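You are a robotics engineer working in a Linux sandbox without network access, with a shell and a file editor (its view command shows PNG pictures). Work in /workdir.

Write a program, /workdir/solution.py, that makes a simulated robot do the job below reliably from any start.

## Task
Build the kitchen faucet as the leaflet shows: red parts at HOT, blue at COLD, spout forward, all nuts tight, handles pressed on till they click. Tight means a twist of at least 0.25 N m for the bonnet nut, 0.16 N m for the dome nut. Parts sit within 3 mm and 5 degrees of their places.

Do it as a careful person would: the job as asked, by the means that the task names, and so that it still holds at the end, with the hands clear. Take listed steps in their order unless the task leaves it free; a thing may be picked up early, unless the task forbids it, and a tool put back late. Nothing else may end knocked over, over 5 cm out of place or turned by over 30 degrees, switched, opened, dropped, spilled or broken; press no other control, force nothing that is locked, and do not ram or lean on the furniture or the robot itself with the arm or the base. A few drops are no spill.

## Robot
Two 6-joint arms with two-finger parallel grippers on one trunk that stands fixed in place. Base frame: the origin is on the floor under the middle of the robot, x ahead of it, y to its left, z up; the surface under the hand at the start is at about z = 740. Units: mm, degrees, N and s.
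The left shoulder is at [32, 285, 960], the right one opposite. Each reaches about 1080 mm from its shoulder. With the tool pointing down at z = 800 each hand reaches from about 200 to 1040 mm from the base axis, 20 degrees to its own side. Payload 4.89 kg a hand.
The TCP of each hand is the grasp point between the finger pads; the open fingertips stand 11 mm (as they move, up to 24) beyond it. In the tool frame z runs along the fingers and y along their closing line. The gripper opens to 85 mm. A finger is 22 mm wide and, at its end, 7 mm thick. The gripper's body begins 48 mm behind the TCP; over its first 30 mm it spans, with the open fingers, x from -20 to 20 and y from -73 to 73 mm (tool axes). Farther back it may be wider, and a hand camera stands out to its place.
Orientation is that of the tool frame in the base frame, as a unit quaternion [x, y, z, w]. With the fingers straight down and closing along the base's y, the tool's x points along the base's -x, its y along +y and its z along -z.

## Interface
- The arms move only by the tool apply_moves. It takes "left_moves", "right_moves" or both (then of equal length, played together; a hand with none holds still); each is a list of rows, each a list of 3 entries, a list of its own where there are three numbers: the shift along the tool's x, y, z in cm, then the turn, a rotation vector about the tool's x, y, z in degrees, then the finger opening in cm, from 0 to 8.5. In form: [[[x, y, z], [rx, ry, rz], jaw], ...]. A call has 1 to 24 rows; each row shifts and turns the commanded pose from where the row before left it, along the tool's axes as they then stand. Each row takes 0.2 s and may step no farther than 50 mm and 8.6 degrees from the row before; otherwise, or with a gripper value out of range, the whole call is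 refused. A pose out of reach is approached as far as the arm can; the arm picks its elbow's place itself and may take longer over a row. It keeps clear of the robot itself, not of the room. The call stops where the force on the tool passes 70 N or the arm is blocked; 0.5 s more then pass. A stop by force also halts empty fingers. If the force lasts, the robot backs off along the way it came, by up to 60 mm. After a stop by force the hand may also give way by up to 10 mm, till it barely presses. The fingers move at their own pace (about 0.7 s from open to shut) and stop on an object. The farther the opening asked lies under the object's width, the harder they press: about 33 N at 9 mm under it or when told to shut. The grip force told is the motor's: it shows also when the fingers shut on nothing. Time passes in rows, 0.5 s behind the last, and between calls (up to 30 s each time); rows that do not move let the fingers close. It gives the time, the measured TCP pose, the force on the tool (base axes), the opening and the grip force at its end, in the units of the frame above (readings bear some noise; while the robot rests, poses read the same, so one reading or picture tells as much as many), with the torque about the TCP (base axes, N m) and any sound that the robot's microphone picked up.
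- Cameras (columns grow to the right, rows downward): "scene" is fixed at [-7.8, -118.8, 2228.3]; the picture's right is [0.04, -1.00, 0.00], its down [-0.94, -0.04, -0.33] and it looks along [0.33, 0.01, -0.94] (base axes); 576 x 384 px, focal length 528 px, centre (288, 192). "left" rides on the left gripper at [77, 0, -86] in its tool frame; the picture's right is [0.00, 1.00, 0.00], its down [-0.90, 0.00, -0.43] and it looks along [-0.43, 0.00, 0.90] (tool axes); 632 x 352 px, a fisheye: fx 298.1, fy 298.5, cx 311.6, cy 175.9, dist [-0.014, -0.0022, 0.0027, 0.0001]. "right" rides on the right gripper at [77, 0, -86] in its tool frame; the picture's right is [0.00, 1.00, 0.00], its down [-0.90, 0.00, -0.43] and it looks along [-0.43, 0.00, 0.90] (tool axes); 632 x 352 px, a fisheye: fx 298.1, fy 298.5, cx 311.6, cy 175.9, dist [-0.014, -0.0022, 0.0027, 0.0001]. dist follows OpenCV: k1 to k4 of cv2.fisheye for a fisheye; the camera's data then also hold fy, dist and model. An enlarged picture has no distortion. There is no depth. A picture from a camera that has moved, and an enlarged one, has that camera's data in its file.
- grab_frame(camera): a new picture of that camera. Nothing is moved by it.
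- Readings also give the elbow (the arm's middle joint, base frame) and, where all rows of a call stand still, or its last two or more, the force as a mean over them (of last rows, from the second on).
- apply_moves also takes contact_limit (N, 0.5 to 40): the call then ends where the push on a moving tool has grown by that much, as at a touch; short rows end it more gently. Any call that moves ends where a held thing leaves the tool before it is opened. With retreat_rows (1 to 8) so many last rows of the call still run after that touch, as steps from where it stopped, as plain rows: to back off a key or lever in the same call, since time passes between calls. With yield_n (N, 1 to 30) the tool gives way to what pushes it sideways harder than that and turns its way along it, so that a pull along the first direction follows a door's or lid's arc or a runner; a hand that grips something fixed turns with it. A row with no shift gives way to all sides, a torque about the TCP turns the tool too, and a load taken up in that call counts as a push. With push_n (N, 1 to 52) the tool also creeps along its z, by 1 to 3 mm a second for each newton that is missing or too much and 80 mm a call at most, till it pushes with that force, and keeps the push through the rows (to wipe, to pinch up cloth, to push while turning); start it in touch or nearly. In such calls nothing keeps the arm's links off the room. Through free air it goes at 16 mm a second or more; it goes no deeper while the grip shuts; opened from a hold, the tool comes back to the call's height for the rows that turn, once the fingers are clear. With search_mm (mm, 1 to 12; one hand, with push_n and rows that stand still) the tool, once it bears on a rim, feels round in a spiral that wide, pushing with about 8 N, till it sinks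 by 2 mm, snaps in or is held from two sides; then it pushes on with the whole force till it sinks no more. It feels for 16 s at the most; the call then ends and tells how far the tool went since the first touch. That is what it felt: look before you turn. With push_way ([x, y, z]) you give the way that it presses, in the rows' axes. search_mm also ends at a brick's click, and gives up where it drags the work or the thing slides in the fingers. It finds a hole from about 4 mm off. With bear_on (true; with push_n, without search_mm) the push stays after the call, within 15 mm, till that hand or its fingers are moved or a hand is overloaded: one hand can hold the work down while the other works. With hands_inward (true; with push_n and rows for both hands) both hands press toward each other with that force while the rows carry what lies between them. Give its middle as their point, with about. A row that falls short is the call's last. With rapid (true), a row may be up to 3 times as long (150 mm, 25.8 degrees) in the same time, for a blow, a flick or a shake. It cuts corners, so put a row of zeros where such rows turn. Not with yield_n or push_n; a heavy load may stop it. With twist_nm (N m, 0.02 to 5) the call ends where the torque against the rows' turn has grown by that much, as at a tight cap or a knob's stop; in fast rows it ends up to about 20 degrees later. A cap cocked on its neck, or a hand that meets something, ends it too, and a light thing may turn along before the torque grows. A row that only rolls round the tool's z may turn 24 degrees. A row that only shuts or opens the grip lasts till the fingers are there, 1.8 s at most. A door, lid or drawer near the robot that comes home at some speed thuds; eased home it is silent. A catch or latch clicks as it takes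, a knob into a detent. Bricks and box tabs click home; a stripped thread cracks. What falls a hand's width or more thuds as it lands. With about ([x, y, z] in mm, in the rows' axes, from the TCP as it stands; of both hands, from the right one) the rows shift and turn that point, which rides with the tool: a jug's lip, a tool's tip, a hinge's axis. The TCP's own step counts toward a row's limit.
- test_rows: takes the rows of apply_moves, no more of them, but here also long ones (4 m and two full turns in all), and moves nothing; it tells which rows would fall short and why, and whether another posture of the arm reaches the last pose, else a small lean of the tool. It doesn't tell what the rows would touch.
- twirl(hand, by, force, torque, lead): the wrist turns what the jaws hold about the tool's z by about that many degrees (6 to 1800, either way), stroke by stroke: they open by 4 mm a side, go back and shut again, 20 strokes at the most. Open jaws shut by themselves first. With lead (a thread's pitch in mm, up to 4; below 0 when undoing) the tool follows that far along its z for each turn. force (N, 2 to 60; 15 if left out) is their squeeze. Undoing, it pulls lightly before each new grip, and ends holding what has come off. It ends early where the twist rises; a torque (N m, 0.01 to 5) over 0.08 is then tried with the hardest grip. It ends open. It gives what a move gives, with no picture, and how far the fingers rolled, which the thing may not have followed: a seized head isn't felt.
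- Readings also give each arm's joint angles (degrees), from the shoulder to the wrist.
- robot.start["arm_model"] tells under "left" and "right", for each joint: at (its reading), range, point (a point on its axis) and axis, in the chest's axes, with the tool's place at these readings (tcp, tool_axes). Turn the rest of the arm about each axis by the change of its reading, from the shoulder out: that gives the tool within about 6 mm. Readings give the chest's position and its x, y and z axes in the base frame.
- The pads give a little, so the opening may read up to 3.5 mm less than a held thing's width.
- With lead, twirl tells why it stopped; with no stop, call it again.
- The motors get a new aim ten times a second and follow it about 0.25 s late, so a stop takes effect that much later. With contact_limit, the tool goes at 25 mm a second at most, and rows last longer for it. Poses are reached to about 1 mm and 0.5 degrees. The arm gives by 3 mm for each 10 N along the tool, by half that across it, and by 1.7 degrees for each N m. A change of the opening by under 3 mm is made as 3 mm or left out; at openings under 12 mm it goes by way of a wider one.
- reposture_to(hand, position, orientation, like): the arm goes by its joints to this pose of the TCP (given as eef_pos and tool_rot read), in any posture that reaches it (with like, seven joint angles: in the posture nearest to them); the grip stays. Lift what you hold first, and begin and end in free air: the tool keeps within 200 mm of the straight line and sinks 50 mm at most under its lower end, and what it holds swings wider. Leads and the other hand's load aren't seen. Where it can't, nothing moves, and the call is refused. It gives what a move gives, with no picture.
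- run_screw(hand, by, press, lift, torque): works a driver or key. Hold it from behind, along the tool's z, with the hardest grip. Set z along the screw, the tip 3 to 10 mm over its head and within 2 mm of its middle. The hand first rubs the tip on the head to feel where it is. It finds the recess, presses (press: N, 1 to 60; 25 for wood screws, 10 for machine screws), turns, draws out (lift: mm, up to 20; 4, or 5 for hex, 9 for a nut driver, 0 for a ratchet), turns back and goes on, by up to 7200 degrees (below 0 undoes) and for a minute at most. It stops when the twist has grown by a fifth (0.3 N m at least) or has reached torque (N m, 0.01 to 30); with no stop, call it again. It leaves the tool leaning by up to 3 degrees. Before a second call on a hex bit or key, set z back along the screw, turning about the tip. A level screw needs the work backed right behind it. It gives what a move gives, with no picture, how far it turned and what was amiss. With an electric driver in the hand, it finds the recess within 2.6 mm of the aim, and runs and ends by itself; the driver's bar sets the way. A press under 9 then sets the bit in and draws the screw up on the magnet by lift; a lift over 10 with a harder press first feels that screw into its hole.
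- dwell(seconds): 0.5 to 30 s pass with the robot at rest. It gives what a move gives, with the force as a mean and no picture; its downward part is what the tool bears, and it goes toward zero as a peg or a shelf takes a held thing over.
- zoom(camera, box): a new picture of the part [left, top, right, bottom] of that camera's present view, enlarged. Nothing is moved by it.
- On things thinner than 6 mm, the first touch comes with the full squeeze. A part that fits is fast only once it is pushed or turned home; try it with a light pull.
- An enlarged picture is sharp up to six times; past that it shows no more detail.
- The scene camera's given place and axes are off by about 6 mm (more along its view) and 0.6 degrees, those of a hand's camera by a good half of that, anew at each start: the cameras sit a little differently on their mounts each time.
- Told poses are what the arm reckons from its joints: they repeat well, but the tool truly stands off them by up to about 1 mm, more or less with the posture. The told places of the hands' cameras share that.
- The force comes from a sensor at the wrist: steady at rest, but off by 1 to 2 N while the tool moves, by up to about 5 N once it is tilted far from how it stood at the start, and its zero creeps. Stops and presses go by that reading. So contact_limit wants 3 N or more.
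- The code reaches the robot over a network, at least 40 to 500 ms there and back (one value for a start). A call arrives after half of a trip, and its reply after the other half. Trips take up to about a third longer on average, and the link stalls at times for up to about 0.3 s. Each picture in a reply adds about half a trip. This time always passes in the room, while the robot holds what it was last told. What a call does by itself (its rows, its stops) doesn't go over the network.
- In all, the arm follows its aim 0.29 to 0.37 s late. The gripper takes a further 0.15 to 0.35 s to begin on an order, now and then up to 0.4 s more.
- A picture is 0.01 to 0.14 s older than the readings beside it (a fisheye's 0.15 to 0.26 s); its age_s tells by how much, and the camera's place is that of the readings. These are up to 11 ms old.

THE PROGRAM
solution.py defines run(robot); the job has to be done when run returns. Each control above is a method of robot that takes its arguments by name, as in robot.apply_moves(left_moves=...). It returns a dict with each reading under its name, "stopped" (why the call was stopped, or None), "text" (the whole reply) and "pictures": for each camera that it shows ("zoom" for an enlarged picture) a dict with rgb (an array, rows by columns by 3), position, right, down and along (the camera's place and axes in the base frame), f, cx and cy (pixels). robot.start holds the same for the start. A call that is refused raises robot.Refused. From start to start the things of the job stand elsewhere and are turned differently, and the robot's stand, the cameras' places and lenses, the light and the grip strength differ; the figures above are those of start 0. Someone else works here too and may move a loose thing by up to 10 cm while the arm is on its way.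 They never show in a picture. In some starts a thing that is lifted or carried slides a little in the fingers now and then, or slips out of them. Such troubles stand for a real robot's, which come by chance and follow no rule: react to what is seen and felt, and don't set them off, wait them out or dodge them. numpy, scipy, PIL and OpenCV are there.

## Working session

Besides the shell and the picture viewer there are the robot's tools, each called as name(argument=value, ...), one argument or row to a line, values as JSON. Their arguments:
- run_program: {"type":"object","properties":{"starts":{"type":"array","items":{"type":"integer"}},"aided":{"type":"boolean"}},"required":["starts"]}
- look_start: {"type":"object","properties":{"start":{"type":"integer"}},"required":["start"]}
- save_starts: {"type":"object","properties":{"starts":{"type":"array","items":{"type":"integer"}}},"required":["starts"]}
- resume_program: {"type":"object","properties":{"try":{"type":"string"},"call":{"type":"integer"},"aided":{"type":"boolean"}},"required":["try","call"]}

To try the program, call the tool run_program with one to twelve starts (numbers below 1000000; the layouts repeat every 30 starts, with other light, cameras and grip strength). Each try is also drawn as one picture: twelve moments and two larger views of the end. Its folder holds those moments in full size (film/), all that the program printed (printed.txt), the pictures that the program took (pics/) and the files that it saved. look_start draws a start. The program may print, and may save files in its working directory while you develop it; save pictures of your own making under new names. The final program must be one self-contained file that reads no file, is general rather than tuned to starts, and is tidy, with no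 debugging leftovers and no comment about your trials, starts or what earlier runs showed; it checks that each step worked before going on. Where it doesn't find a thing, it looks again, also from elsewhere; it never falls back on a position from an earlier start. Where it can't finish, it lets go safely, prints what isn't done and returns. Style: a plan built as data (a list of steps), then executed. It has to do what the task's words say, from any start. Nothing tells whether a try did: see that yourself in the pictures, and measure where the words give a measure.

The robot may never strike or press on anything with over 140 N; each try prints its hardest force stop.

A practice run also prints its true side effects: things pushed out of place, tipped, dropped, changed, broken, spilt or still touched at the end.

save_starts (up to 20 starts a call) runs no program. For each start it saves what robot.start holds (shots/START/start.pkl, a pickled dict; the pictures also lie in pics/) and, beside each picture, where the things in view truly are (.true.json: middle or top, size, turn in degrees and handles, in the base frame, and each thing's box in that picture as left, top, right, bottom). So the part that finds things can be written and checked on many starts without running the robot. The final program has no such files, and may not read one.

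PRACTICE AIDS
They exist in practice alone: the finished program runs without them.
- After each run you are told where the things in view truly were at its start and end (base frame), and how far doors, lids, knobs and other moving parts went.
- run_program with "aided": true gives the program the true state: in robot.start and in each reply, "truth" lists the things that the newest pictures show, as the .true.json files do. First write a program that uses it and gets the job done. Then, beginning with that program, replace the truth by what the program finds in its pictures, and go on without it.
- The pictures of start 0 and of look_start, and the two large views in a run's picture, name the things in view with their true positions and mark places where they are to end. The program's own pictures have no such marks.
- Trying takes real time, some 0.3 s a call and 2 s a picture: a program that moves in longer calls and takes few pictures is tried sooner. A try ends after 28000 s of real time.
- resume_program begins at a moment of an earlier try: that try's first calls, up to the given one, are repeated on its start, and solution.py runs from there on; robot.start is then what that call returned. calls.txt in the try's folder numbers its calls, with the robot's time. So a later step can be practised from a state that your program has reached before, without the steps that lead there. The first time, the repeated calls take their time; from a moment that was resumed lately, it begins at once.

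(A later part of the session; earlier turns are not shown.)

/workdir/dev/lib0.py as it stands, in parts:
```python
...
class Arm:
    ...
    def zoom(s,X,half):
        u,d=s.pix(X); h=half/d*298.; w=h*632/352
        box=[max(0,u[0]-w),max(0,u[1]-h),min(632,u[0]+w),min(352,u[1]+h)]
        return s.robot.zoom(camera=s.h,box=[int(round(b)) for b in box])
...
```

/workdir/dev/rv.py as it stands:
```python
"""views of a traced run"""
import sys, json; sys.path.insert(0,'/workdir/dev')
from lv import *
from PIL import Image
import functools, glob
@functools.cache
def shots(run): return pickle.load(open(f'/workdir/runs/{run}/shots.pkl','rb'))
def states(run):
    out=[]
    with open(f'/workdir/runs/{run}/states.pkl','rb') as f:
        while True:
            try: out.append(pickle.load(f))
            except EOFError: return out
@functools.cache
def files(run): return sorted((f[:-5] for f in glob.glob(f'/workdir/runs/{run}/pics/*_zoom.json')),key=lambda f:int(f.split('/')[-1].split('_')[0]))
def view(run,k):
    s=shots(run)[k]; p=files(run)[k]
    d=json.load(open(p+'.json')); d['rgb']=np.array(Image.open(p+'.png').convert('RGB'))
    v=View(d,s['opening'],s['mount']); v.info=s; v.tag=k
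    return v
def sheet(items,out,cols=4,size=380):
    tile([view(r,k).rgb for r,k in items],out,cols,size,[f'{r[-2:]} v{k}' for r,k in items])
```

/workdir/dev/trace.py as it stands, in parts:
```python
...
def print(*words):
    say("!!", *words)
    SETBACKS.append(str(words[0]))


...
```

View /workdir/runs/033_start20/pics/000_scene.png

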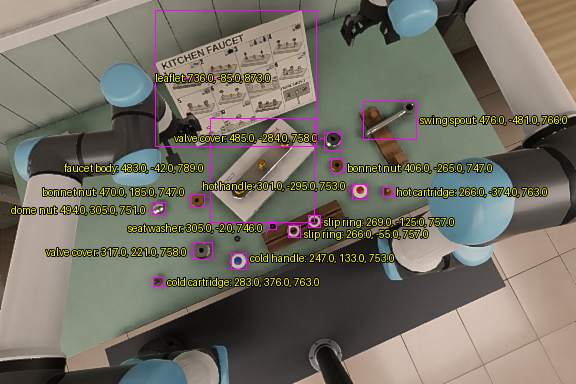

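```bash
cd /workdir; cat dev/src/50_job.py dev/src/60_plan.py
```

```text
# ---------------------------------------------------------------- the job

STATIONS = np.array([(380, 430), (580, 430), (780, 430), (780, 140), (580, 140), (380, 140)], float)
NUDGES = 0.7 * np.array([(0, 0, 0), (0, 0, 0), (1, 0, 0), (-1, 0, 0), (0, 1, 0), (0, -1, 0),
                         (1.4, 1.4, 0), (-1.4, -1.4, 0), (1.4, -1.4, 0), (-1.4, 1.4, 0)])


class Job:
    """The actions that the plan's steps name; each raises Setback unless it has seen that it worked."""

    def __init__(self, robot):
        self.robot = robot
        self.hands = [Hand(robot, "left"), Hand(robot, "right")]
        self.room = Room()
        self.pilot = Pilot(self.room, self.hands)
        self.surveys, self.overview, self.hints = 0, [], []
        self.able, self.barred = self.hands, set()
        self.retrying = False

    # ---- looking

    def survey(self):
        """Looks over the whole table from above, each time from somewhat elsewhere."""
        shift = 35.0 * np.sin(self.surveys * np.array([2.4, 4.0]))
        self.surveys += 1
        self.overview = []
        for hand in self.hands:
            for station in (STATIONS + shift) * [1, hand.side]:
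                if self.pilot.approach([Option(0, hand, Pose(at(station, PARKING[2]), tool()), (85.0,))]):
                    self.overview.append((hand, hand.look(at(station - [20, 0], TABLE), 330)))
        self.read_overview()

    def read_overview(self):
        for hand, view in self.overview:
            view.mount_at(hand.mount)
        chart = Chart([view for _, view in self.overview])
        self.room.read_furniture(chart)
        self.room.read_parts(chart)

    def calibrate(self, index):
        """Finds how a hand's camera sits on its mount, from the letters on the body seen from many sides."""
        hand, body = self.hands[index], self.room.furniture["body"]
        places = {"HOT": body.apply([-51, 99, 0]), "COLD": body.apply([-51, -99, 0])}
        near, far = ("HOT", "COLD") if hand.side > 0 else ("COLD", "HOT")
        middle, aside = (places[near] + places[far]) / 2, [0, 45 * hand.side, 0]
        sightings = []
        for place, z, yaw, words in ((middle + aside, 1000, -90, places), (middle - aside, 1000, 90, places),
                                     (places[far], 870, 90, [far]), (places[far], 850, 0, [far]),
                                     (places[near], 880, -90, [near]), (places[near], 850, 0, [near]),
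                                     (places[near], 880, 90, [near])):
            inward = unit(at(hand.base - place, 0))
            if self.pilot.approach([Option(shift / 10, hand, Pose(at(place + shift * inward, z), tool(yaw * hand.side)),
                                           (85.0,)) for shift in (0, 25, 50)]):
                for word in words:
                    view = hand.look(places[word], 48)
                    pixels = letters(view, word, places[word], heading(body.axes[:, 0]))
                    if pixels is not None:
                        sightings.append((view, word, pixels))
        hand.mount = solve_mount(sightings)

    def look(self, hand, point, radius):
        view = hand.look(point, radius)
        view.screens = self.room.fixtures_near(point)
        return view

    def close_views(self, point, radius):
        """Two pictures that show a radius round a point, taken well apart."""
        height = max(165.0, 2.6 * radius, FLIGHT_LEVEL - CAMERA_PLACE[2] - point[2])
        views = []
        while len(views) < 2:
            options = []
            for hand, spin, way, lift in itertools.product(self.hands, range(-180, 180, 30), (1, -1), (0, 40, 90)):
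                axes = tool(yaw_of(hand.axes) + spin)
                eye = point + axes @ np.array([0.25, 0.25 * way, -1.0]) * (height + lift)
                if all(gap(eye, view.place) > 0.4 * height for view in views):
                    options.append(Option(lift / 30, hand, Pose(eye - axes @ CAMERA_PLACE, axes), (85.0,)))
            views.append(self.look(self.reach(options, "a place to look from").hand, point, radius))
        return views

    def inspect(self, part, guess, reach, *props):
        """A loose part's pose within reach of a guess, maybe resting on props, and the pictures that show it."""
        shape, props = part.shape, list(props)
        views = self.close_views(guess.apply(shape.middle), shape.size + reach + 8)
        pose = fit_pose(part, guess, views)
        if part is not SWING_SPOUT:
            pose.match *= self.room.bears(shape, pose, props)
            if pose.match < 0.85:
                others = search_poses(part, guess.apply(shape.middle), views, self.room.footing(props), reach)
                pose = best_of([pose] + [other for other in others
                                         if other.match > pose.match + 0.04 and self.room.bears(shape, other, props)])
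        return pose, views

    def candidates(self, part, near):
        """Things that may be a loose part of a kind, the likeliest first; in between it is looked for anew."""
        def known(kinds):
            return sorted((thing for thing in self.room.loose + self.hints if thing.part in kinds), key=lambda thing: (
                thing.part is not part, thing in self.hints, self.room.clear_of("body", thing.middle, 0),
                gap(thing.middle, near)))

        yield from known([part])[:1]
        self.survey()
        yield from known([part, None])
        for seat in self.room.seats if part is not SWING_SPOUT else ():
            pose, _ = self.inspect(part, self.room.on_seat(seat, DECK), 72.0)
            if pose.match > 0.4:
                yield Thing(part, pose)
        self.survey()
        yield from known([part, None, *TURNED_PARTS])

    def locate(self, part, near):
        """A loose part of a kind, seen closely."""
        for thing in self.candidates(part, near):
            searches = [[12.0]] if part is SWING_SPOUT else [[12.0], [45.0]]
            if thing.part not in (None, part):
                searches.append([30.0, thing])
            with contextlib.suppress(Setback):
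                for search in searches:
                    pose, views = self.inspect(part, thing.pose, *search)
                    if pose.sure and not self.room.is_fixture(Thing(part, pose)):
                        return self.note(Thing(part, pose), None if thing in search else thing), views
        raise Setback(f"no {part.name} is found")

    def note(self, thing, instead=None):
        """Enters a thing that was seen closely, in the place of what was thought to be there."""
        def stays(other):
            same = 12 if other.part not in (None, thing.part) else thing.shape.radius + 6
            return other is not instead and gap(other.middle, thing.pose.apply(thing.shape.skeleton)).min() > same

        self.hints = [hint for hint in self.hints if stays(hint)]
        self.room.loose = [other for other in self.room.loose if stays(other)] + [thing]
        return thing

    def sits(self, fitting, level):
        """Whether a part sits on its seat at a level; one that is seen there in another way is noted as loose."""
        part, core, goal = fitting.part, fitting.part.shape.core, self.room.on_seat(fitting.seat, level)
        views = self.close_views(goal.apply(core.middle), core.size + 20)
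        if part is SEAT_WASHER:
            if holds_washer(fit_fixture(self.room.peak_of(fitting.seat), views), views):
                return True
        else:
            for freedom in (SHIFT, FREE):
                pose = judged(part, seek(core, goal, views, 5, 2, freedom), views)
                if pose.sure and np.all(np.abs(pose.place - goal.place) < [4.5, 4.5, 2.4]) and pose.tilt < 6:
                    return True
        if fitting not in self.room.mounted:
            thing = Thing(part, self.inspect(part, goal, 30.0)[0])
            if thing.pose.match > (0.75 if part in (SLIP_RING, DOME_NUT) else 0.55) and not self.room.is_fixture(thing):
                self.note(thing)
        return False

    def watch(self, hand):
        """Looks at how the load sits in the fingers, and gives its pose."""
        part, shape, guess = hand.load, hand.load.shape, hand.load_pose
        views = [self.look(hand, guess.apply(shape.core.middle), shape.radius + 20)]
        if part is SWING_SPOUT:
            pose = seek(shape.core, guess, views, 6, 6, FREE, (2, 1.2, 0.8, 0.5, 0.35))
            spins = itertools.product((0, -4, 4, -9, 9), (0, -4, 4, -9, 9), [0])
            other = best_of(refine(shape.core, guess, views, FREE) for guess in rocked(pose, UP * shape.height, spins))
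            pose = other if other.match > pose.match + 0.03 else pose
        else:
            pose = refine(shape, guess, views)
            if pose.match < 0.6 or gap(pose.place, guess.place) > 0.8:
                rise, freedom = (0, LEVEL) if part is SEAT_WASHER else (6, FREE)
                slid = seek(shape, guess, views, 6, rise, freedom, (2, 1.2, 0.8, 0.5, 0.35))
                pose = slid if slid.match > pose.match + 0.08 else pose
        if pose.match < 0.42:
            raise Setback(f"the {part.name} has slid in the fingers")
        hand.held = hand.pose.relative(pose)
        return pose

    # ---- handling

    def reach(self, options, what, aside=None):
        option = self.pilot.approach(options, aside)
        if not option:
            raise Setback(f"no hand gets to {what}")
        return option

    def straddle(self, thing, views, options):
        """Brings a hand's fingers down on a thing after a last look; gives the option that was taken."""
        part, shape = thing.part, thing.shape
        option = self.reach(options, f"the {part.name}", thing)
        hand, grip = option.hand, thing.pose.relative(option.pose)
        self.pilot.tried.append(option)
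        middle = thing.pose.apply(shape.core.middle)
        view = self.look(hand, middle, min(shape.size + 15, 75))
        grazing = part is SWING_SPOUT and angle_between(view.place - middle, UP) > 65
        last = thing.pose if grazing else seek(shape, thing.pose, [view], 3 + 3 * shape.blur)
        if last.match < 0.45 - 0.1 * shape.blur or gap(last.place, thing.pose.place) > 2.5 + 3 * shape.blur:
            raise Setback(f"the {part.name} is no longer where it was seen")
        thing.pose = refine(shape, thing.pose, views + [view], SHIFT if thing.pose.tilt < 1 else FREE)
        goal = thing.pose.carrying(grip).place
        for _ in range(3):
            hand.feel(goal - hand.aim.place, 6.0)
            if np.linalg.norm(goal - hand.place) < 1:
                break
        if np.linalg.norm(goal - hand.place) > 2:
            raise Setback(f"the fingers are stopped short of the {part.name}")
        return option

    def grasp(self, part, seat, near):
        """Takes up a loose part, if it can be done in the grip and by a hand that suit its seat."""
        thing, views = self.locate(part, near)
        self.able = [hand for hand in self.hands if (hand, part, seat) not in self.barred and any(
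            hand.strain(option.pose.place, option.pose.axes) < 20
            for option in self.seatings(hand, part, straight_grip(part), self.room.on_seat(seat, DECK + 20)))]
        self.able = self.able or self.hands
        options = []
        for cost, grip, width in grips(part):
            if thing.pose.axes[2] @ grip.axis < -0.63:
                pose, straight = thing.pose.carrying(grip), is_straight(part, grip)
                options += [Option(cost + (14 - spare) / 4 + (0 if straight and hand in self.able else 8), hand, pose,
                                   (width + spare, width), 40 * pose.axis) for hand in self.hands for spare in (14, 7)]
        option = self.straddle(thing, views, options)
        hand, width = option.hand, option.openings[-1]
        hand.set_jaw(0.0 if part is SWING_SPOUT else width - (4.0 if part is SEAT_WASHER else 5.5))
        if not (hand.gripping and -3.5 < hand.opening - width < 2):
            hand.set_jaw(width + 7)
            raise Setback(f"the fingers do not hold the {part.name}")
        self.room.loose.remove(thing)
        view = self.look(hand, thing.pose.apply(part.shape.core.middle), part.shape.radius + 20)
        hand.load, hand.span = part, width
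        hand.held = hand.pose.relative(seek(part.shape.core, thing.pose, [view], 2.5))
        return hand

    @staticmethod
    def seatings(hand, part, grip, goal, rise=0.0):
        """The options for a hand to bring a part that it holds in a grip to a goal on a seat."""
        spins = range(-24, 25, 6) if part is SWING_SPOUT else range(0, 360, 15)
        return [Option(abs(spin) / 4 if part is SWING_SPOUT else 0, hand,
                       Pose(goal.place, turn(UP * spin) @ goal.axes).carrying(grip), (part.width + 9,), -UP * rise)
                for spin in spins]

    def let_go(self, hand):
        hand.load = None
        hand.set_jaw(hand.span + 9)
        hand.shift(-RETREAT * hand.pose.axis)

    def set_down(self, hand):
        """Stands the load on a free spot, as upright as the grip allows, for a hand that can mount it."""
        part, shape, grip = hand.load, hand.load.shape, hand.held.inverse
        spots, clearance = self.room.free_spots(hand.place)
        options = []
        for (cost, stance), yaw in itertools.product(stances(part, hand.held), range(0, 360, 20)):
            axes = turn(UP * yaw) @ stance
            resting = lying(shape, axes @ hand.held.axes, np.zeros(3))
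            room = clearance.under(spots[:, None] + resting.apply(shape.skeleton)).min(1) - shape.radius
            again = resting.carrying(straight_grip(part)) if part is SWING_SPOUT else Pose(30 * UP, DOWNWARD)
            costs = (cost + 6 * ramp(room, 70, 30) + 99 * (room < 25) + gap(spots, hand.place) / 300
                     + np.min([other.strain(spots + again.place, again.axes) for other in self.able], 0))
            whole = costs + hand.strain(spots + resting.apply(grip.place) - RETREAT * axes[:, 2], axes)
            options += [Option(costs[k], hand, Pose(spots[k] + resting.apply(grip.place), axes),
                               (hand.span + 9,), -25 * UP) for k in np.argsort(whole)[:20] if costs[k] < 60]
        option = self.reach(options, f"a free spot for the {part.name}")
        hand.feel(option.runup - UP * (1 + 2 * shape.blur))
        pose = hand.load_pose
        if angle_between(pose.axis, UP) < 40 and part is not SWING_SPOUT:
            pose = Pose(at(pose.apply(shape.middle), TABLE))
        self.note(Thing(part, pose))
        self.let_go(hand)

    def bring(self, fitting, entry):
        """Gives a hand that holds a part upright over its seat; it is set down and gripped anew if need be."""
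        part, goal = fitting.part, self.room.on_seat(fitting.seat, fitting.release + 3)
        for _ in range(4):
            hand = self.grasp(part, fitting.seat, goal.apply([120, 0, 0]))
            if hand in self.able and is_straight(part, hand.held.inverse):
                if self.pilot.approach(self.seatings(hand, part, hand.held.inverse, goal, entry + 25 - goal.place[2])):
                    return hand
                self.barred.add((hand, part, fitting.seat))
            self.set_down(hand)
        raise Setback(f"the {part.name} is not gripped straight")

    def sight_seat(self, hand, fitting):
        """Looks past the load at its seat, and notes just where that is."""
        peak = self.room.peak_of(fitting.seat)
        shifts = [[0, 58, 0], [0, -58, 0]] + [[-37, 0, 0]] * (fitting.part is not SWING_SPOUT)
        self.reach([Option(abs(shift[1]) / 10, hand, Pose(hand.pose.apply(shift), hand.axes), (fitting.part.width,))
                    for shift in shifts], "a view of the seat")
        view = self.look(hand, at(peak.middle, peak.top - 8), 34)
        view.screens.append(Thing(hand.load, hand.load_pose))
        pose = fit_fixture(peak, [view])
        if not pose.sure:
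            raise Setback(f"the {fitting.seat} seat is not seen where it was")
        self.room.seats[fitting.seat] = pose.place

    def align(self, hand, place):
        """Holds the load upright with its foot at a place."""
        for count in range(4):
            pose = self.watch(hand) if count else hand.load_pose
            goal = Pose(place, swing(pose.axis, UP) @ pose.axes).carrying(hand.held.inverse)
            hand.follow([Pose(at(goal.place, max(goal.place[2], hand.place[2] - 12)), goal.axes), goal], 12.0)
            if count and gap(pose.place, place) < 1.0 and pose.tilt < 2:
                return

    def lower(self, hand, level):
        """Lets the load down till its foot is at a level or is stuck; tells whether it got there."""
        while True:
            before = hand.load_pose.place[2]
            hand.feel(UP * (level - before))
            now = self.watch(hand).place[2]
            if now < level + 2.5 or now > before - 1.5:
                return now < level + 2.5

    # ---- the steps

    def mount(self, fitting):
        """Puts a part onto its seat."""
        part = fitting.part
        level = fitting.home if part in (SEAT_WASHER, SLIP_RING) else fitting.release
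        if not (self.retrying and self.sits(fitting, level)):
            entry = self.room.peak_of(fitting.seat).top
            hand = self.bring(fitting, entry)
            self.sight_seat(hand, fitting)
            for nudge in NUDGES:
                self.align(hand, at(self.room.seats[fitting.seat], entry + 3) + nudge)
                if self.lower(hand, fitting.release):
                    break
                entry = min(entry, hand.load_pose.place[2])
                hand.shift(3 * UP)
            else:
                raise Setback(f"the {part.name} does not go onto its seat")
            self.note(Thing(part, hand.load_pose))
            self.let_go(hand)
            if not self.sits(fitting, level):
                raise Setback(f"the {part.name} does not sit right")
        self.room.mounted.append(fitting)
        self.room.loose = [thing for thing in self.room.loose if thing.part is not part
                           or self.room.missing(part) and gap(thing.middle, self.room.seats[fitting.seat]) > 20]

    def work_on(self, fitting, grip, opening):
        """Brings a hand into a grip on a mounted part, turned in any way about its axis."""
        part = fitting.part
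        guess = self.room.on_seat(fitting.seat, (fitting.release + fitting.home) / 2)
        views = self.close_views(guess.apply(part.shape.middle), part.shape.size + 20)
        thing = Thing(part, fit_pose(part, guess, views))
        if not thing.pose.sure:
            raise Setback(f"the {part.name} is not seen on its seat")
        thing.pose = Pose(thing.pose.place, match=thing.pose.match)
        return self.straddle(thing, views, [
            Option(0, hand, Pose(thing.pose.place, turn(UP * spin)).carrying(grip), (opening,), -30 * UP)
            for hand in self.hands for spin in range(0, 360, 15)]).hand

    def tighten(self, fitting, torque):
        """Runs a nut down till the twist has risen to a torque."""
        part = fitting.part
        hand = self.work_on(fitting, straight_grip(part), part.width + 12)
        for _ in range(3):
            reply = hand.read(self.robot.twirl(hand=hand.name, by=1800, force=20, torque=torque, lead=1.5))
            if tight := "torque asked" in (reply["stopped"] or ""):
                break
        hand.jaw = hand.opening
        hand.shift(RETREAT * UP)
        if not (tight and self.sits(fitting, fitting.home)):
            raise Setback(f"the {part.name} is not tight")

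    def press(self, fitting):
        """Presses a handle down with shut fingers till it clicks."""
        clicks = sum(hand.clicks for hand in self.hands)
        hand = self.work_on(fitting, gripping_at(UP * (HANDLE.height + 1), tool(), 0.0), 0.0)
        hand.feel(-6 * UP)
        for force in (22, 32, 42, 52):
            hand.play(hand.still(6), push_n=force)
            if clicked := sum(each.clicks for each in self.hands) > clicks:
                break
        hand.shift(RETREAT * UP)
        if not ((clicked or self.retrying) and self.sits(fitting, fitting.home)):
            raise Setback(f"the {fitting.part.name} has not clicked")

    def clear_way(self, spout):
        """Moves the parts aside that the spout would cover."""
        for _ in range(4):
            line = self.room.on_seat(spout.seat, spout.home).apply(SPOUT.skeleton)
            covered = [thing for thing in self.room.loose
                       if thing.part in (SLIP_RING, DOME_NUT) and gap(thing.middle, line).min() < 60]
            if not covered:
                return
            self.set_down(self.grasp(covered[0].part, spout.seat, covered[0].middle))

    def aim(self, spout):
        """Swings the spout forward by closing the fingers on it."""
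        for tolerance in (1.0, 1.0, 1.2, 1.4, 1.6, 1.8, 2.0, 2.5):
            goal = self.room.on_seat(spout.seat, spout.home)
            pose = fit_swing(goal, self.close_views(goal.apply(SPOUT.middle), SPOUT.size + 20))
            if pose.match < 0.33:
                raise Setback("the spout is not seen on its post")
            error = heading(goal.local(pose.apply(tube_point(140))))
            if abs(error) < tolerance:
                return
            step = np.clip(error, -12, 12)
            goal.axes = turn(UP * (error - step)) @ goal.axes
            opening = float(round(32 + 4 * abs(step)))
            options = [Option(0, hand, goal.carrying(gripping_at(tube_point(100), tool(spin), 17.0, depth=16.0)),
                              (opening,), -50 * UP) for hand in self.hands for spin in (0, 180)]
            option = self.reach(options, "the spout")
            if option.hand.feel(option.runup, 6.0):
                raise Setback("the fingers are stopped short of the spout")
            option.hand.set_jaw(16.0)
            option.hand.set_jaw(30.0)
            option.hand.shift(55 * UP)
        raise Setback("the spout does not stay forward")

    def free_hands(self):
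        """Puts down what the hands hold, or notes where they lost it, and parks them."""
        for hand in self.hands:
            for _ in range(2):
                with contextlib.suppress(Setback):
                    hand.set_jaw(hand.jaw)
                    if hand.load:
                        self.set_down(hand)
            if hand.load:
                self.hints.append(Thing(hand.load, self.room.standing_at(hand.load_pose.place)))
                if hand.gripping:
                    hand.feel(UP * (TABLE - hand.load_pose.place[2]))
                self.let_go(hand)
            elif hand.place[2] < FLIGHT_LEVEL and hand.reaches([], ways_out(hand.aim)[1:3]):
                hand.shift(-RETREAT * hand.pose.axis)
        for hand in sorted(self.hands, key=lambda hand: hand.place[2]):
            self.pilot.park(hand)


# ---------------------------------------------------------------- the plan

BONNET_TORQUE, DOME_TORQUE = 0.38, 0.26
ATTEMPTS = 9
TROUBLES = (Setback, ValueError, cv2.error)  # the last two come from a fit that finds nothing in its pictures

VALVES = ("HOT", "COLD")
WASHERS = [Fitting(SEAT_WASHER, seat, 812.9, 794.0) for seat in VALVES]
CARTRIDGES = [Fitting(part, seat, 800.0, 800.0) for part, seat in zip((HOT_CARTRIDGE, COLD_CARTRIDGE), VALVES)]
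BONNETS = [Fitting(BONNET_NUT, seat, 810.0, 804.7) for seat in VALVES]
COVERS = [Fitting(VALVE_COVER, seat, 790.0, 790.0) for seat in VALVES]
HANDLES = [Fitting(part, seat, 833.4, 832.0) for part, seat in zip((HOT_HANDLE, COLD_HANDLE), VALVES)]
LOWER_RING = Fitting(SLIP_RING, "POST", 791.0, 790.0)
SPOUT_ON_POST = Fitting(SWING_SPOUT, "POST", 794.0, 794.0)
UPPER_RING = Fitting(SLIP_RING, "POST", 825.5, 824.4)
DOME_ON_POST = Fitting(DOME_NUT, "POST", 833.3, 828.5)


def named(fitting):
    return f"the {fitting.part.name} at {fitting.seat}"


def mounting(fitting):
    return f"mount {named(fitting)}", Job.mount, fitting


PLAN = [
    ("look over the table", Job.survey),
    ("calibrate the left camera", Job.calibrate, 0),
    ("calibrate the right camera", Job.calibrate, 1),
    ("chart the table", Job.read_overview),
    *map(mounting, WASHERS + CARTRIDGES),
    *[step for nut in BONNETS for step in (mounting(nut), (f"tighten {named(nut)}", Job.tighten, nut, BONNET_TORQUE))],
    *map(mounting, COVERS),
    *[step for handle in HANDLES for step in (mounting(handle), (f"press {named(handle)}", Job.press, handle))],
    mounting(LOWER_RING),
    ("clear the way for the spout", Job.clear_way, SPOUT_ON_POST),
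    *map(mounting, (SPOUT_ON_POST, UPPER_RING, DOME_ON_POST)),
    (f"tighten {named(DOME_ON_POST)}", Job.tighten, DOME_ON_POST, DOME_TORQUE),
    ("aim the spout forward", Job.aim, SPOUT_ON_POST),
    ("try that the dome nut has stayed tight", Job.tighten, DOME_ON_POST, DOME_TORQUE),
    ("see that the spout has stayed forward", Job.aim, SPOUT_ON_POST),
]


def carry_out(job, title, action, *arguments):
    """Tries a step; after a setback it frees the hands, looks over the table and tries again."""
    for count in range(ATTEMPTS):
        job.retrying = count > 0
        try:
            if job.retrying:
                job.free_hands()
                job.survey()
            action(job, *arguments)
            return True
        except (*TROUBLES, job.robot.Refused) as trouble:
            print(f"{title}: {trouble}")
    return False


def run(robot):
    job = Job(robot)
    left_over = list(itertools.dropwhile(lambda step: carry_out(job, *step), PLAN))
    with contextlib.suppress(*TROUBLES, robot.Refused):
        job.free_hands()
    print("Not done: " + "; ".join(step[0] for step in left_over) if left_over else "The faucet is built.")
```

```bash
cd /workdir; cat dev/t_front.py; cat dev/two.sh; ls runs/032_start20 runs/032_start20/pics runs/033_start20/pics; cat runs/032_start20/printed.txt
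```

```text
import sys,re,os; sys.path.insert(0,'/workdir/dev')
from rv import *
def first_views(run):
    out=[]
    for p in files(run)[:12]:
        d=json.load(open(p+'.json')); d['rgb']=np.array(Image.open(p+'.png').convert('RGB'))
        out.append(View(d,85.0,np.zeros(6)))
    return out
if __name__=='__main__':
  runs=sorted(d.split('/')[-2] for d in glob.glob('/workdir/runs/03[0-2]_*/pics')+glob.glob('/workdir/runs/02[56]_*/pics'))
  for run in runs[int(sys.argv[1])::int(sys.argv[2])]:
    C=Chart(first_views(run))
    p=C.search(BODY_PATTERN,BLOCK_TOP,(-90,84),196,lambda g:g[...,0]>250)
    s=[]
    for q in (p,Pose(p.place,turn(UP*180)@p.axes)):
        y=heading(q.axes[:,0])
        s.append([float(C.colours(level_grid(q.apply([-51,side,0]),12,32,1.0,BLOCK_TOP,y))[...,c].mean()) for side,c in ((99,RED),(-99,BLUE))])
    print(run,p.place[:2],f'{heading(p.axes[:,0]):.0f} m {p.match:.2f}',np.round(np.array(s)*100,1).tolist(),flush=True)
#!/bin/bash
# two.sh SCRIPT ARGS: runs both halves
s=$1; shift
OMP_NUM_THREADS=1 python3 $s 0 2 "$@" > /tmp/a.txt 2>&1 &
OMP_NUM_THREADS=1 python3 $s 1 2 "$@" > /tmp/b.txt 2>&1
wait; cat /tmp/a.txt /tmp/b.txt
runs/032_start20:
calls.txt
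film
film.png
pics
printed.txt
solution.py

runs/032_start20/pics:
000_left.json
000_left.png
000_right.json
000_right.png
000_scene.json
000_scene.png
005_zoom.json
005_zoom.png
008_zoom.json
008_zoom.png
012_zoom.json
012_zoom.png
016_zoom.json
016_zoom.png
019_zoom.json
019_zoom.png
023_zoom.json
023_zoom.png
028_zoom.json
028_zoom.png
032_zoom.json
032_zoom.png
035_zoom.json
035_zoom.png
039_zoom.json
039_zoom.png
042_zoom.json
042_zoom.png
046_zoom.json
046_zoom.png
052_zoom.json
052_zoom.png
053_zoom.json
053_zoom.png
058_zoom.json
058_zoom.png
059_zoom.json
059_zoom.png
063_zoom.json
063_zoom.png
067_zoom.json
067_zoom.png
071_zoom.json
071_zoom.png
074_zoom.json
074_zoom.png
078_zoom.json
078_zoom.png
089_zoom.json
089_zoom.png
093_zoom.json
093_zoom.png
096_zoom.json
096_zoom.png
100_zoom.json
100_zoom.png
103_zoom.json
103_zoom.png
107_zoom.json
107_zoom.png
112_zoom.json
112_zoom.png
115_zoom.json
115_zoom.png
119_zoom.json
119_zoom.png
122_zoom.json
122_zoom.png
125_zoom.json
125_zoom.png
129_zoom.json
129_zoom.png
134_zoom.json
134_zoom.png
135_zoom.json
135_zoom.png
140_zoom.json
140_zoom.png
141_zoom.json
141_zoom.png
144_zoom.json
144_zoom.png
148_zoom.json
148_zoom.png
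151_zoom.json
151_zoom.png
154_zoom.json
154_zoom.png
158_zoom.json
158_zoom.png
168_zoom.json
168_zoom.png
171_zoom.json
171_zoom.png
174_zoom.json
174_zoom.png
178_zoom.json
178_zoom.png
181_zoom.json
181_zoom.png
184_zoom.json
184_zoom.png
189_zoom.json
189_zoom.png
192_zoom.json
192_zoom.png
195_zoom.json
195_zoom.png
199_zoom.json
199_zoom.png
202_zoom.json
202_zoom.png
205_zoom.json
205_zoom.png
210_zoom.json
210_zoom.png
211_zoom.json
211_zoom.png
215_zoom.json
215_zoom.png
216_zoom.json
216_zoom.png
220_zoom.json
220_zoom.png
223_zoom.json
223_zoom.png
226_zoom.json
226_zoom.png
230_zoom.json
230_zoom.png
233_zoom.json
233_zoom.png
243_zoom.json
243_zoom.png
246_zoom.json
246_zoom.png
249_zoom.json
249_zoom.png
252_zoom.json
252_zoom.png
256_zoom.json
256_zoom.png
259_zoom.json
259_zoom.png
263_zoom.json
263_zoom.png
266_zoom.json
266_zoom.png
269_zoom.json
269_zoom.png
273_zoom.json
273_zoom.png
276_zoom.json
276_zoom.png
279_zoom.json
279_zoom.png
284_zoom.json
284_zoom.png
285_zoom.json
285_zoom.png
289_zoom.json
289_zoom.png
290_zoom.json
290_zoom.png
293_zoom.json
293_zoom.png
297_zoom.json
297_zoom.png
300_zoom.json
300_zoom.png
303_zoom.json
303_zoom.png
306_zoom.json
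306_zoom.png
316_zoom.json
316_zoom.png
319_zoom.json
319_zoom.png
322_zoom.json
322_zoom.png
325_zoom.json
325_zoom.png
328_zoom.json
328_zoom.png
332_zoom.json
332_zoom.png
336_zoom.json
336_zoom.png
339_zoom.json
339_zoom.png
342_zoom.json
342_zoom.png
345_zoom.json
345_zoom.png
348_zoom.json
348_zoom.png
352_zoom.json
352_zoom.png
356_zoom.json
356_zoom.png
357_zoom.json
357_zoom.png
362_zoom.json
362_zoom.png
363_zoom.json
363_zoom.png
366_zoom.json
366_zoom.png
369_zoom.json
369_zoom.png
372_zoom.json
372_zoom.png
375_zoom.json
375_zoom.png
378_zoom.json
378_zoom.png
388_zoom.json
388_zoom.png
391_zoom.json
391_zoom.png
394_zoom.json
394_zoom.png
397_zoom.json
397_zoom.png
400_zoom.json
400_zoom.png
404_zoom.json
404_zoom.png
408_zoom.json
408_zoom.png
411_zoom.json
411_zoom.png
414_zoom.json
414_zoom.png
417_zoom.json
417_zoom.png
420_zoom.json
420_zoom.png
423_zoom.json
423_zoom.png
428_zoom.json
428_zoom.png
429_zoom.json
429_zoom.png
433_zoom.json
433_zoom.png
434_zoom.json
434_zoom.png
437_zoom.json
437_zoom.png
440_zoom.json
440_zoom.png
443_zoom.json
443_zoom.png
447_zoom.json
447_zoom.png
450_zoom.json
450_zoom.png
459_zoom.json
459_zoom.png
462_zoom.json
462_zoom.png
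465_zoom.json
465_zoom.png
468_zoom.json
468_zoom.png
472_zoom.json
472_zoom.png
475_zoom.json
475_zoom.png
479_zoom.json
479_zoom.png
482_zoom.json
482_zoom.png
485_zoom.json
485_zoom.png
488_zoom.json
488_zoom.png
491_zoom.json
491_zoom.png
494_zoom.json
494_zoom.png
499_zoom.json
499_zoom.png
500_zoom.json
500_zoom.png
504_zoom.json
504_zoom.png
505_zoom.json
505_zoom.png
508_zoom.json
508_zoom.png
511_zoom.json
511_zoom.png
514_zoom.json
514_zoom.png
517_zoom.json
517_zoom.png
520_zoom.json
520_zoom.png
530_zoom.json
530_zoom.png
533_zoom.json
533_zoom.png
536_zoom.json
536_zoom.png
539_zoom.json
539_zoom.png
542_zoom.json
542_zoom.png
545_zoom.json
545_zoom.png
549_zoom.json
549_zoom.png
553_zoom.json
553_zoom.png
556_zoom.json
556_zoom.png
559_zoom.json
559_zoom.png
562_zoom.json
562_zoom.png
565_zoom.json
565_zoom.png
569_zoom.json
569_zoom.png
570_zoom.json
570_zoom.png
575_zoom.json
575_zoom.png
576_zoom.json
576_zoom.png
579_zoom.json
579_zoom.png
582_zoom.json
582_zoom.png
585_zoom.json
585_zoom.png
588_zoom.json
588_zoom.png
591_zoom.json
591_zoom.png
600_zoom.json
600_zoom.png
603_zoom.json
603_zoom.png
607_zoom.json
607_zoom.png
610_zoom.json
610_zoom.png
613_zoom.json
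613_zoom.png
616_zoom.json
616_zoom.png
620_zoom.json
620_zoom.png
623_zoom.json
623_zoom.png
626_zoom.json
626_zoom.png
629_zoom.json
629_zoom.png
632_zoom.json
632_zoom.png
635_zoom.json
635_zoom.png
640_zoom.json
640_zoom.png
641_zoom.json
641_zoom.png
645_zoom.json
645_zoom.png
646_zoom.json
646_zoom.png
649_zoom.json
649_zoom.png
652_zoom.json
652_zoom.png
655_zoom.json
655_zoom.png
658_zoom.json
658_zoom.png
661_zoom.json
661_zoom.png

runs/033_start20/pics:
000_left.json
000_left.png
000_right.json
000_right.png
000_scene.json
000_scene.png
calibrate the left camera: the letters on the body are not seen well enough
calibrate the left camera: the letters on the body are not seen well enough
calibrate the left camera: the letters on the body are not seen well enough
calibrate the left camera: the letters on the body are not seen well enough
calibrate the left camera: the letters on the body are not seen well enough
calibrate the left camera: the letters on the body are not seen well enough
calibrate the left camera: the letters on the body are not seen well enough
calibrate the left camera: the letters on the body are not seen well enough
calibrate the left camera: the letters on the body are not seen well enough
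Not done: calibrate the left camera; calibrate the right camera; chart the table; mount the seat washer at HOT; mount the seat washer at COLD; mount the hot cartridge at HOT; mount the cold cartridge at COLD; mount the bonnet nut at HOT; tighten the bonnet nut at HOT; mount the bonnet nut at COLD; tighten the bonnet nut at COLD; mount the valve cover at HOT; mount the valve cover at COLD; mount the hot handle at HOT; press the hot handle at HOT; mount the cold handle at COLD; press the cold handle at COLD; mount the slip ring at POST; clear the way for the spout; mount the swing spout at POST; mount the slip ring at POST; mount the dome nut at POST; tighten the dome nut at POST; aim the spout forward; try that the dome nut has stayed tight; see that the spout has stayed forward
```

```bash
cd /workdir; ls pics | head -30; ls runs | head -12; ls runs/001_start0/pics | head -40; cat runs/033_start20/pics/000_scene.json | head -50
```

```text
a.png
b.png
scenes0.png
scenes1.png
002_start0
003_start0
004_start0
005_start0
006_start0
007_start0
008_start0
009_start11
009_start3
009_start5
009_start6
009_start7
{"position": [158.1, 18.0, 1899.7], "right": [-0.3837, -0.9235, 0.0], "down": [-0.9018, 0.3747, -0.2155], "along": [0.199, -0.0827, -0.9765], "f": 371.6, "cx": 288.0, "cy": 192.0, "age_s": 0.04}ls: cannot access 'runs/001_start0/pics': No such file or directory
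```

```bash
cd /workdir; cat dev/src/40_motion.py dev/src/45_grips.py
```

```text
# ---------------------------------------------------------------- moving about

PARKING = np.array([380.0, 520.0, 1080.0])
FLIGHT_LEVEL = TABLE + 120.0
CARRY_LEVEL = TABLE + 52.0
RETREAT = 45.0


@functools.cache
def gripper_points(*openings):
    """Points all through the gripper at these openings, its camera and its flange, in the tool's axes."""
    boxes = [box for opening in openings for box in finger_boxes(opening)[:-1]]
    boxes += [finger_boxes(85.0)[-1], ([55, -28, -125], [100, 28, -72]), ([-42, -42, -200], [42, 42, -110])]
    points = []
    for low, high in boxes:
        step = 3.5 if high[2] > 0 else 12.0
        ticks = [np.linspace(a, b, int((b - a) / step) + 2) for a, b in zip(low, high)]
        points.append(np.stack(np.meshgrid(*ticks), -1).reshape(-1, 3))
    return np.vstack(points)


def arm_points(hand, pose, openings):
    """Points of the gripper and of the forearm's underside, with the tool at a pose."""
    wrist, back, plane = hand.wrist(pose.place, pose.axes)
    forearm = level_grid(wrist + plane @ [-70, 60 * hand.side, 0], 220, 110, 20.0,
                         wrist[2] - 58 - 100 * max(back[2], 0), heading(plane[:, 0]))
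    return np.vstack([pose.apply(gripper_points(*openings)), forearm.reshape(-1, 3)])


def ways_out(pose):
    """A round from a pose along the ways by which the tool may leave it: back along the fingers, or up."""
    places = [pose.place, pose.apply(-RETREAT * UP)]
    places += [at(place, max(place[2], FLIGHT_LEVEL)) for place in places[::-1]] + places[:1]
    return [Pose(place, pose.axes) for place in places]


@dataclass
class Option:
    """A pose for a tool, the fingers' openings there, and the last straight stretch that leads to it."""
    cost: float
    hand: Hand
    pose: Pose
    openings: tuple
    runup: np.ndarray = field(default_factory=lambda: np.zeros(3))

    @property
    def start(self):
        return Pose(self.pose.place - self.runup, self.pose.axes)

    @property
    def exits(self):
        return ways_out(self.pose) if self.runup.any() else [self.pose]

    def like(self, other, angle):
        return (np.linalg.norm(self.pose.place - other.pose.place) < 15
                and np.linalg.norm(turn_of(self.pose.axes.T @ other.pose.axes)) < angle)


def cheapest(options, *extras):
    """Options in the order of their whole cost; the extra costs are worked out only where they matter."""
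    heap = sorted((option.cost, k, 0) for k, option in enumerate(options))
    while heap:
        cost, k, stage = heapq.heappop(heap)
        if stage == len(extras):
            yield options[k]
        elif (extra := extras[stage](options[k])) < 40:
            heapq.heappush(heap, (cost + extra, k, stage + 1))


class Pilot:
    """Takes the hands about, clear of each other and of all that the room holds.

    tried: grips that were tried before; where a thing still lies there, other ones are preferred.
    """

    def __init__(self, room, hands):
        self.room, self.hands, self.tried = room, hands, []

    def approach(self, options, aside=None):
        """Goes to the start of the best option that is clear and within reach, and gives that option or None."""
        terrain = self.room.terrain(aside)
        layers = [(terrain.widened(margin), weight, clear) for margin, weight, clear in
                  ((1, 500.0, 1.0), (4, 7.0, -1.5), (9, 2.0, -1.5))]

        def effort(option):
            hand, goal = option.hand, option.pose
            spin = abs(hand.twist(goal.place, goal.axes) - hand.twist(hand.place, hand.axes))
            return (max(hand.strain(pose.place, pose.axes) for pose in [option.start] + option.exits[:2]) + spin / 150
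                    + gap(goal.place, hand.place) / 500 + gap(goal.place, hand.base) / 500
                    + 4 * sum(option.like(other, 32) for other in self.tried))

        def risk(option):
            points = arm_points(option.hand, option.pose, option.openings)
            points = np.vstack([points - share * option.runup for share in (0.0, 0.3, 1.0)])
            return sum(weight * ramp(np.max(layer.under(points) - points[:, 2]), clear, clear + 4)
                       for layer, weight, clear in layers)

        refused = {hand: [] for hand in self.hands}
        for option in cheapest(options, effort, risk):
            hand = option.hand
            if len(refused[hand]) >= 16 or any(option.like(other, 12) for other in refused[hand]):
                continue
            self.make_way(hand)
            route = self.route(hand, option.start, option.openings[0])
            if hand.reaches(route, option.exits):
                if not hand.load:
                    hand.jaw = option.openings[0]
                hand.follow(route)
                return option
            refused[hand].append(option)
        return None

    def make_way(self, hand):
        for other in self.hands:
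            if other is not hand:
                self.park(other)

    def park(self, hand):
        goal = Pose(PARKING * [1, hand.side, 1], tool())
        if np.linalg.norm(hand.place - goal.place) > 10:
            hand.follow(self.route(hand, goal, hand.jaw))

    def route(self, hand, goal, opening):
        """Poses that lead up, across at a safe height and down to a goal; round the leaflet if that is shorter."""
        terrain = self.room.terrain().widened(16)
        routes = [self.crossing(hand, [], goal, opening, terrain)]
        top = max(pose.place[2] for pose in routes[0])
        if "leaflet" in self.room.furniture and top > max(hand.place[2], goal.place[2], TABLE + 220) + 1:
            left, right, front = self.room.furniture["leaflet"].apply([[-110, 330, 0], [-110, -330, 0], [-250, 0, 0]])
            routes += [self.crossing(hand, vias, goal, opening, terrain)
                       for vias in ([left], [right], [front], [left, right], [right, left])]
        route = min(routes, key=lambda poses: np.abs(np.diff([pose.place for pose in poses], axis=0) * [1, 1, 3]).sum())
        rise = [Pose(place, hand.axes) for place in subdivided(np.array([hand.place, route[1].place]), 18.0)]
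        sink = [Pose(place, goal.axes) for place in subdivided(np.array([route[-2].place, goal.place]), 18.0)]
        return (rise[1:] + rise[-1:] if len(rise) > 2 else []) + route[2:-1] + (sink if len(sink) > 2 else [goal])

    @staticmethod
    def crossing(hand, vias, goal, opening, terrain):
        """The hand's pose, poses along a line through the vias that keep over the terrain, and the goal."""
        start = hand.pose
        line = np.array([start.place, *vias, goal.place])
        lengths = np.concatenate([[0], np.cumsum(gap(line[1:], line[:-1]) + 1e-3)])
        spin = abs(hand.twist(goal.place, goal.axes) - hand.twist(start.place, start.axes))
        shares = np.linspace(0, 1, int(max(lengths[-1] / 30, (spin + angle_between(start.axis, goal.axis)) / 7)) + 2)
        places = np.stack([np.interp(shares * lengths[-1], lengths, line[:, k]) for k in range(3)], -1)
        places[:, 2] = np.interp(shares, [0, 1], line[[0, -1], 2])
        least = np.minimum(np.interp(shares, [0, 1], gap(line[[0, -1]], hand.base)), 320)
        outward = (places - hand.base) * [1, 1, 0]
        places += unit(outward) * np.maximum(least - gap(places, hand.base), 0)[:, None]
        poses = [Pose(*pair) for pair in zip(places, hand.between(start, goal, places, shares))]
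        levels = []
        for pose in poses:
            points = arm_points(hand, pose, (float(round(hand.opening)), opening))
            if hand.load:
                points = np.vstack([points, pose.carrying(hand.held).apply(hand.load.shape.surface(5.0))])
            rise = np.max(np.maximum(terrain.under(points) + 14, CARRY_LEVEL) - points[:, 2])
            levels.append(max(pose.place[2] + rise, 0.0 if hand.load else FLIGHT_LEVEL))
        levels = np.maximum(places[:, 2], ndimage.grey_dilation(levels, structure=-12.0 * np.maximum(
            np.abs(np.arange(-12, 13)) - 1, 0), mode="nearest"))
        return [start] + [Pose(at(pose.place, level), pose.axes) for pose, level in zip(poses, levels)] + [goal]


# ---------------------------------------------------------------- ways to grip and to lie

SHORTFALLS = {0: 0, 5: 1, 10: 2, 15: 3, 20: 5, 30: 8, 90: 15, 100: 18, 180: 30}
SPOUT_ROLLS = {0: 0, 5: 1, 10: 2, 15: 4, 20: 7, 90: 18, 115: 21, 140: 23, 180: 30}


def tube_point(x):
    return np.array([x, 0.0, np.interp(x, SPOUT.tube[:3, 0], SPOUT.tube[:3, 2])])


def gripping_at(point, axes, width, across=0.0, depth=0.0):
    """The tool pose that has a point between the pads, a depth behind the fingertips."""
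    return Pose(point - axes @ [across, 0.0, tip_length(width) - depth], axes)


def straight_grip(part):
    """The tool's pose in a part's axes in which it is mounted."""
    if part is SWING_SPOUT:
        return gripping_at(tube_point(60), tool(), part.width, depth=8.0)
    return gripping_at(UP * part.bite, tool(), part.width)


@functools.cache
def spout_stance(roll):
    """The vertical in the spout's axes when it rests on both its ends, rolled by an angle."""
    ups = turn(np.outer(np.arange(-20, 20, 0.25), [0, 1, 0])) @ turn([-roll, 0, 0]) @ UP
    return ups[((SPOUT.surface(3.0) - SPOUT.middle) @ ups.T).min(0).argmax()]


def stances(part, held):
    """Tool axes in which a load may be set down, each with a cost that grows as the load falls short of upright."""
    axes = DOWNWARD @ held.axes
    if part is SWING_SPOUT:
        swings = [(cost, swing(axes @ spout_stance(np.copysign(roll, axes[2, 1])), UP))
                  for roll, cost in SPOUT_ROLLS.items()]
    else:
        axis = axes[:, 2] * (-1 if part.reversible and axes[2, 2] < 0 else 1)
        swings = [(cost, swing(axis, UP, short)) for short, cost in SHORTFALLS.items()]
    for cost, rotation in swings:
        slant = angle_between(rotation[:, 2], UP)
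        if slant < 61:
            yield cost + 4 * ramp(slant, 50, 60), rotation @ DOWNWARD


def spout_grips():
    """Grips on the spout's tube in which the hand's camera sees the hub; those are best that can stand it up."""
    width = SWING_SPOUT.width
    for x, roll, spin, lean, depth in itertools.product((32, 60, 70, 85, 100, 115), range(-170, 181, 10), (0, 180),
                                                        (0, -15, 15, -30, 30), (8, 5, 3)):
        axes = turn(unit(tube_point(x + 1) - tube_point(x)) * roll) @ tool(spin, lean)
        grip = gripping_at(tube_point(x), axes, width, depth=depth)
        sights = grip.local(SPOUT.core.middle) + [[0, 0, 0], [0, 0, 40]] - CAMERA_PLACE
        if angle_between(sights, CAMERA_AXES[:, 2]).max() < 27:
            gripper = grip.apply(gripper_points(width + 1.0, width + 9.0))
            if not SPOUT.core.contains(gripper).any():
                standing = next((cost for cost, axes in stances(SWING_SPOUT, grip.inverse)
                                 if lying(SPOUT, axes @ grip.axes.T, np.zeros(3)).apply(gripper)[:, 2].min() > 1), 24)
                yield standing + abs(x - 60) / 12 + abs(roll) / 8 + abs(lean) / 10 + (8 - depth) / 3, grip, width


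def wall_grips(part):
    """Grips on a turned part's walls that are clear of the rest of it; the straighter and fuller ones are best."""
    depth = np.mean(part.walls[0][1:]) - part.bite
    for (width, low, high), lean, across, higher in itertools.product(
            part.walls, range(-170, 181, 10), (0, -4, 4, -8, 8), (0, 0.7, 1.5, 3, 5, 8)):
        wall = np.linspace(low, high, 25)[:, None] * UP
        grip = gripping_at(wall[12], tool(0, lean), width, across, depth - higher)
        x, _, z = grip.local(wall).T
        held = np.mean((np.abs(x) < 10) & (z < tip_length(width)))
        if (held > min(3.4 / (high - low), 0.6)
                and not part.shape.contains(grip.apply(gripper_points(width + 1.0))).any()):
            shallow = higher / 4 + 3 * (1 - held) + 3 * (held * (high - low) < 3.2)
            yield abs(lean) / 8 + abs(across) / 8 + shallow + 12 * (width != part.width), grip, width


@functools.cache
def grips(part):
    """Ways to hold a part well: a cost, the tool's pose in the part's axes and the width between the fingers."""
    if part is SWING_SPOUT:
        return list(spout_grips())
    found = list(wall_grips(part))
    least = min(cost for cost, _, _ in found)
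    return [(cost - least, Pose(np.zeros(3), turn(UP * spin)).carrying(grip), width)
            for cost, grip, width in found for spin in range(0, 360, 15)]


def is_straight(part, grip):
    """Whether a part that is gripped so can be mounted."""
    if part is SWING_SPOUT:
        return grip.axes[0, 0] < 0 and grip.place[0] < 78 and angle_between(grip.axis, -UP) < 17
    return angle_between(grip.axis, -UP) < 11


def lying(shape, axes, spot):
    """The pose in which a shape with these axes rests on a spot."""
    return Pose(spot - at(axes @ shape.middle, (shape.surface(3.0) @ axes[2]).min()), axes)


def judged(part, pose, views):
    """A pose whose match is lessened where the part's paint is not borne out."""
    shares = []
    for paint, circles in part.paint.items():
        points, hits = circle_points(circles, 24), []
        placed = pose.apply(points)
        for view in views:
            shown = ~part.shape.core.hides(points, pose.local(view.place)) & shown_in(view, placed, part.shape)
            hits.extend(tints(sample(view.rgb, view.project(placed[None])))[paint][0, shown])
        if len(hits) > 8:
            shares.append(np.mean(hits))
    return Pose(pose.place, pose.axes, pose.match * float(ramp(min(shares, default=0.0), 0.3, 0.7)))


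def rocked(pose, point, spins):
    """Poses that are turned from one about a point of its shape, by rotation vectors in its axes."""
    return [pose.carrying(Pose(point - axes @ point, axes)) for axes in turn(list(spins))]


def fit_pose(part, pose, views):
    """A part's pose in close views, from one that is roughly right."""
    shape = part.shape
    if part is SWING_SPOUT:
        pipe = unit(tube_point(140) - tube_point(50))
        for axis, angles in ((pipe, (15, 30, 50, 80)), ([0, 1, 0], (6, 12)), (UP, (6, 12)), (pipe, (4, 8, 14))):
            guesses = rocked(pose, tube_point(90), np.outer([0, *angles, *np.negative(angles)], axis))
            pose = best_of(seek(shape, guess, views, 10, 10, FREE, (4, 3, 2, 1.2, 1.2)) for guess in guesses)
        return pose
    upright = judged(part, seek(shape, Pose(pose.place), views, 8, 4, SHIFT), views)
    free = judged(part, squared(shape, seek(shape, pose, views, 8, 4, FREE), views), views)
    return free if free.match > upright.match + 0.03 else upright


def squared(shape, pose, views):
    """A turned part's pose, made upright if it nearly is."""
    return refine(shape, Pose(pose.place), views, SHIFT) if pose.tilt < 3 else pose


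def search_poses(part, spot, views, ground, reach):
    """The likeliest poses of a turned part that lies or leans in any way within reach of a spot."""
    def fit(guess):
        pose = seek(shape, guess, views, 4, 6, FREE, (2, 1.5, 1.2, 0.8, 0.5, 0.35))
        if part.reversible and pose.tilt > 90:
            pose = pose.carrying(Pose(UP * shape.height, DOWNWARD, pose.match))
        return judged(part, squared(shape, pose, views), views)

    shape, spot = part.shape, at(spot, ground.under(level_grid(spot, 12, 12, 2.0, TABLE)).max())
    guesses = [judged(part, slides(shape, lying(shape, swing(UP, axis), spot), views, 1, reach, 0, ground)[0], views)
               for axis in directions(130) if axis[2] > -0.1 or not part.reversible]
    poses = [fit(guess) for guess in sorted(guesses, key=lambda guess: -guess.match)[:10]]
    for pose in rocked(best_of(poses), shape.middle, [(0, 0, 0), (180, 0, 0)]):
        poses += map(fit, rocked(pose, shape.middle, itertools.product((0, -7, 7), (0, -7, 7), [0])))
    return poses


def fit_fixture(fixture, views):
    return best_of(seek(fixture.shape, fixture.pose, views, reach, windows=(0.8, 0.5, 0.35)) for reach in (2, 8))


def fit_swing(pose, views):
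    """The pose of the spout on its post, however it is swung."""
    guess = best_of(slides(SPOUT, Pose(pose.place, turn(UP * yaw) @ pose.axes), views, 1, 1.6)[0]
                    for yaw in np.arange(-66, 67, 0.75))
    return refine(SPOUT, guess, views, FREE, (2, 1.2, 0.8, 0.5))


def holds_washer(valve, views):
    """Whether a valve's bore is dark, and its rim bright all round."""
    circles = valve.apply(circle_points([(r, VALVE.height) for r in (4, 6, 8, 12.6)], 24).reshape(4, -1, 3))
    reds = [sample(view.rgb, view.project(circles))[..., 0] for view in views]
    return all(np.median(red[:3]) < 0.35 * np.percentile(red[3], 15) for red in reds)
```

```bash
cd /workdir; python3 - <<'E'
from PIL import Image
import glob
fs=sorted(glob.glob('runs/032_start20/pics/*zoom.png'))[:12]
ims=[Image.open(f).convert('RGB') for f in fs]
print([i.size for i in ims])
W=Image.new('RGB',(1600,1200))
for k,i in enumerate(ims):
    i=i.copy(); i.thumbnail((400,400)); W.paste(i,((k%4)*400,(k//4)*400))
W.save('/tmp/s20.png')
E
ls runs/002_start0/pics | head -40; ls /tmp/*leaf* dev/*leaf* 2>/dev/null
```

```text
[(632, 632), (632, 632), (632, 632), (632, 632), (632, 632), (632, 632), (632, 632), (632, 632), (632, 632), (632, 632), (632, 632), (632, 632)]
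001_zoom.png
```

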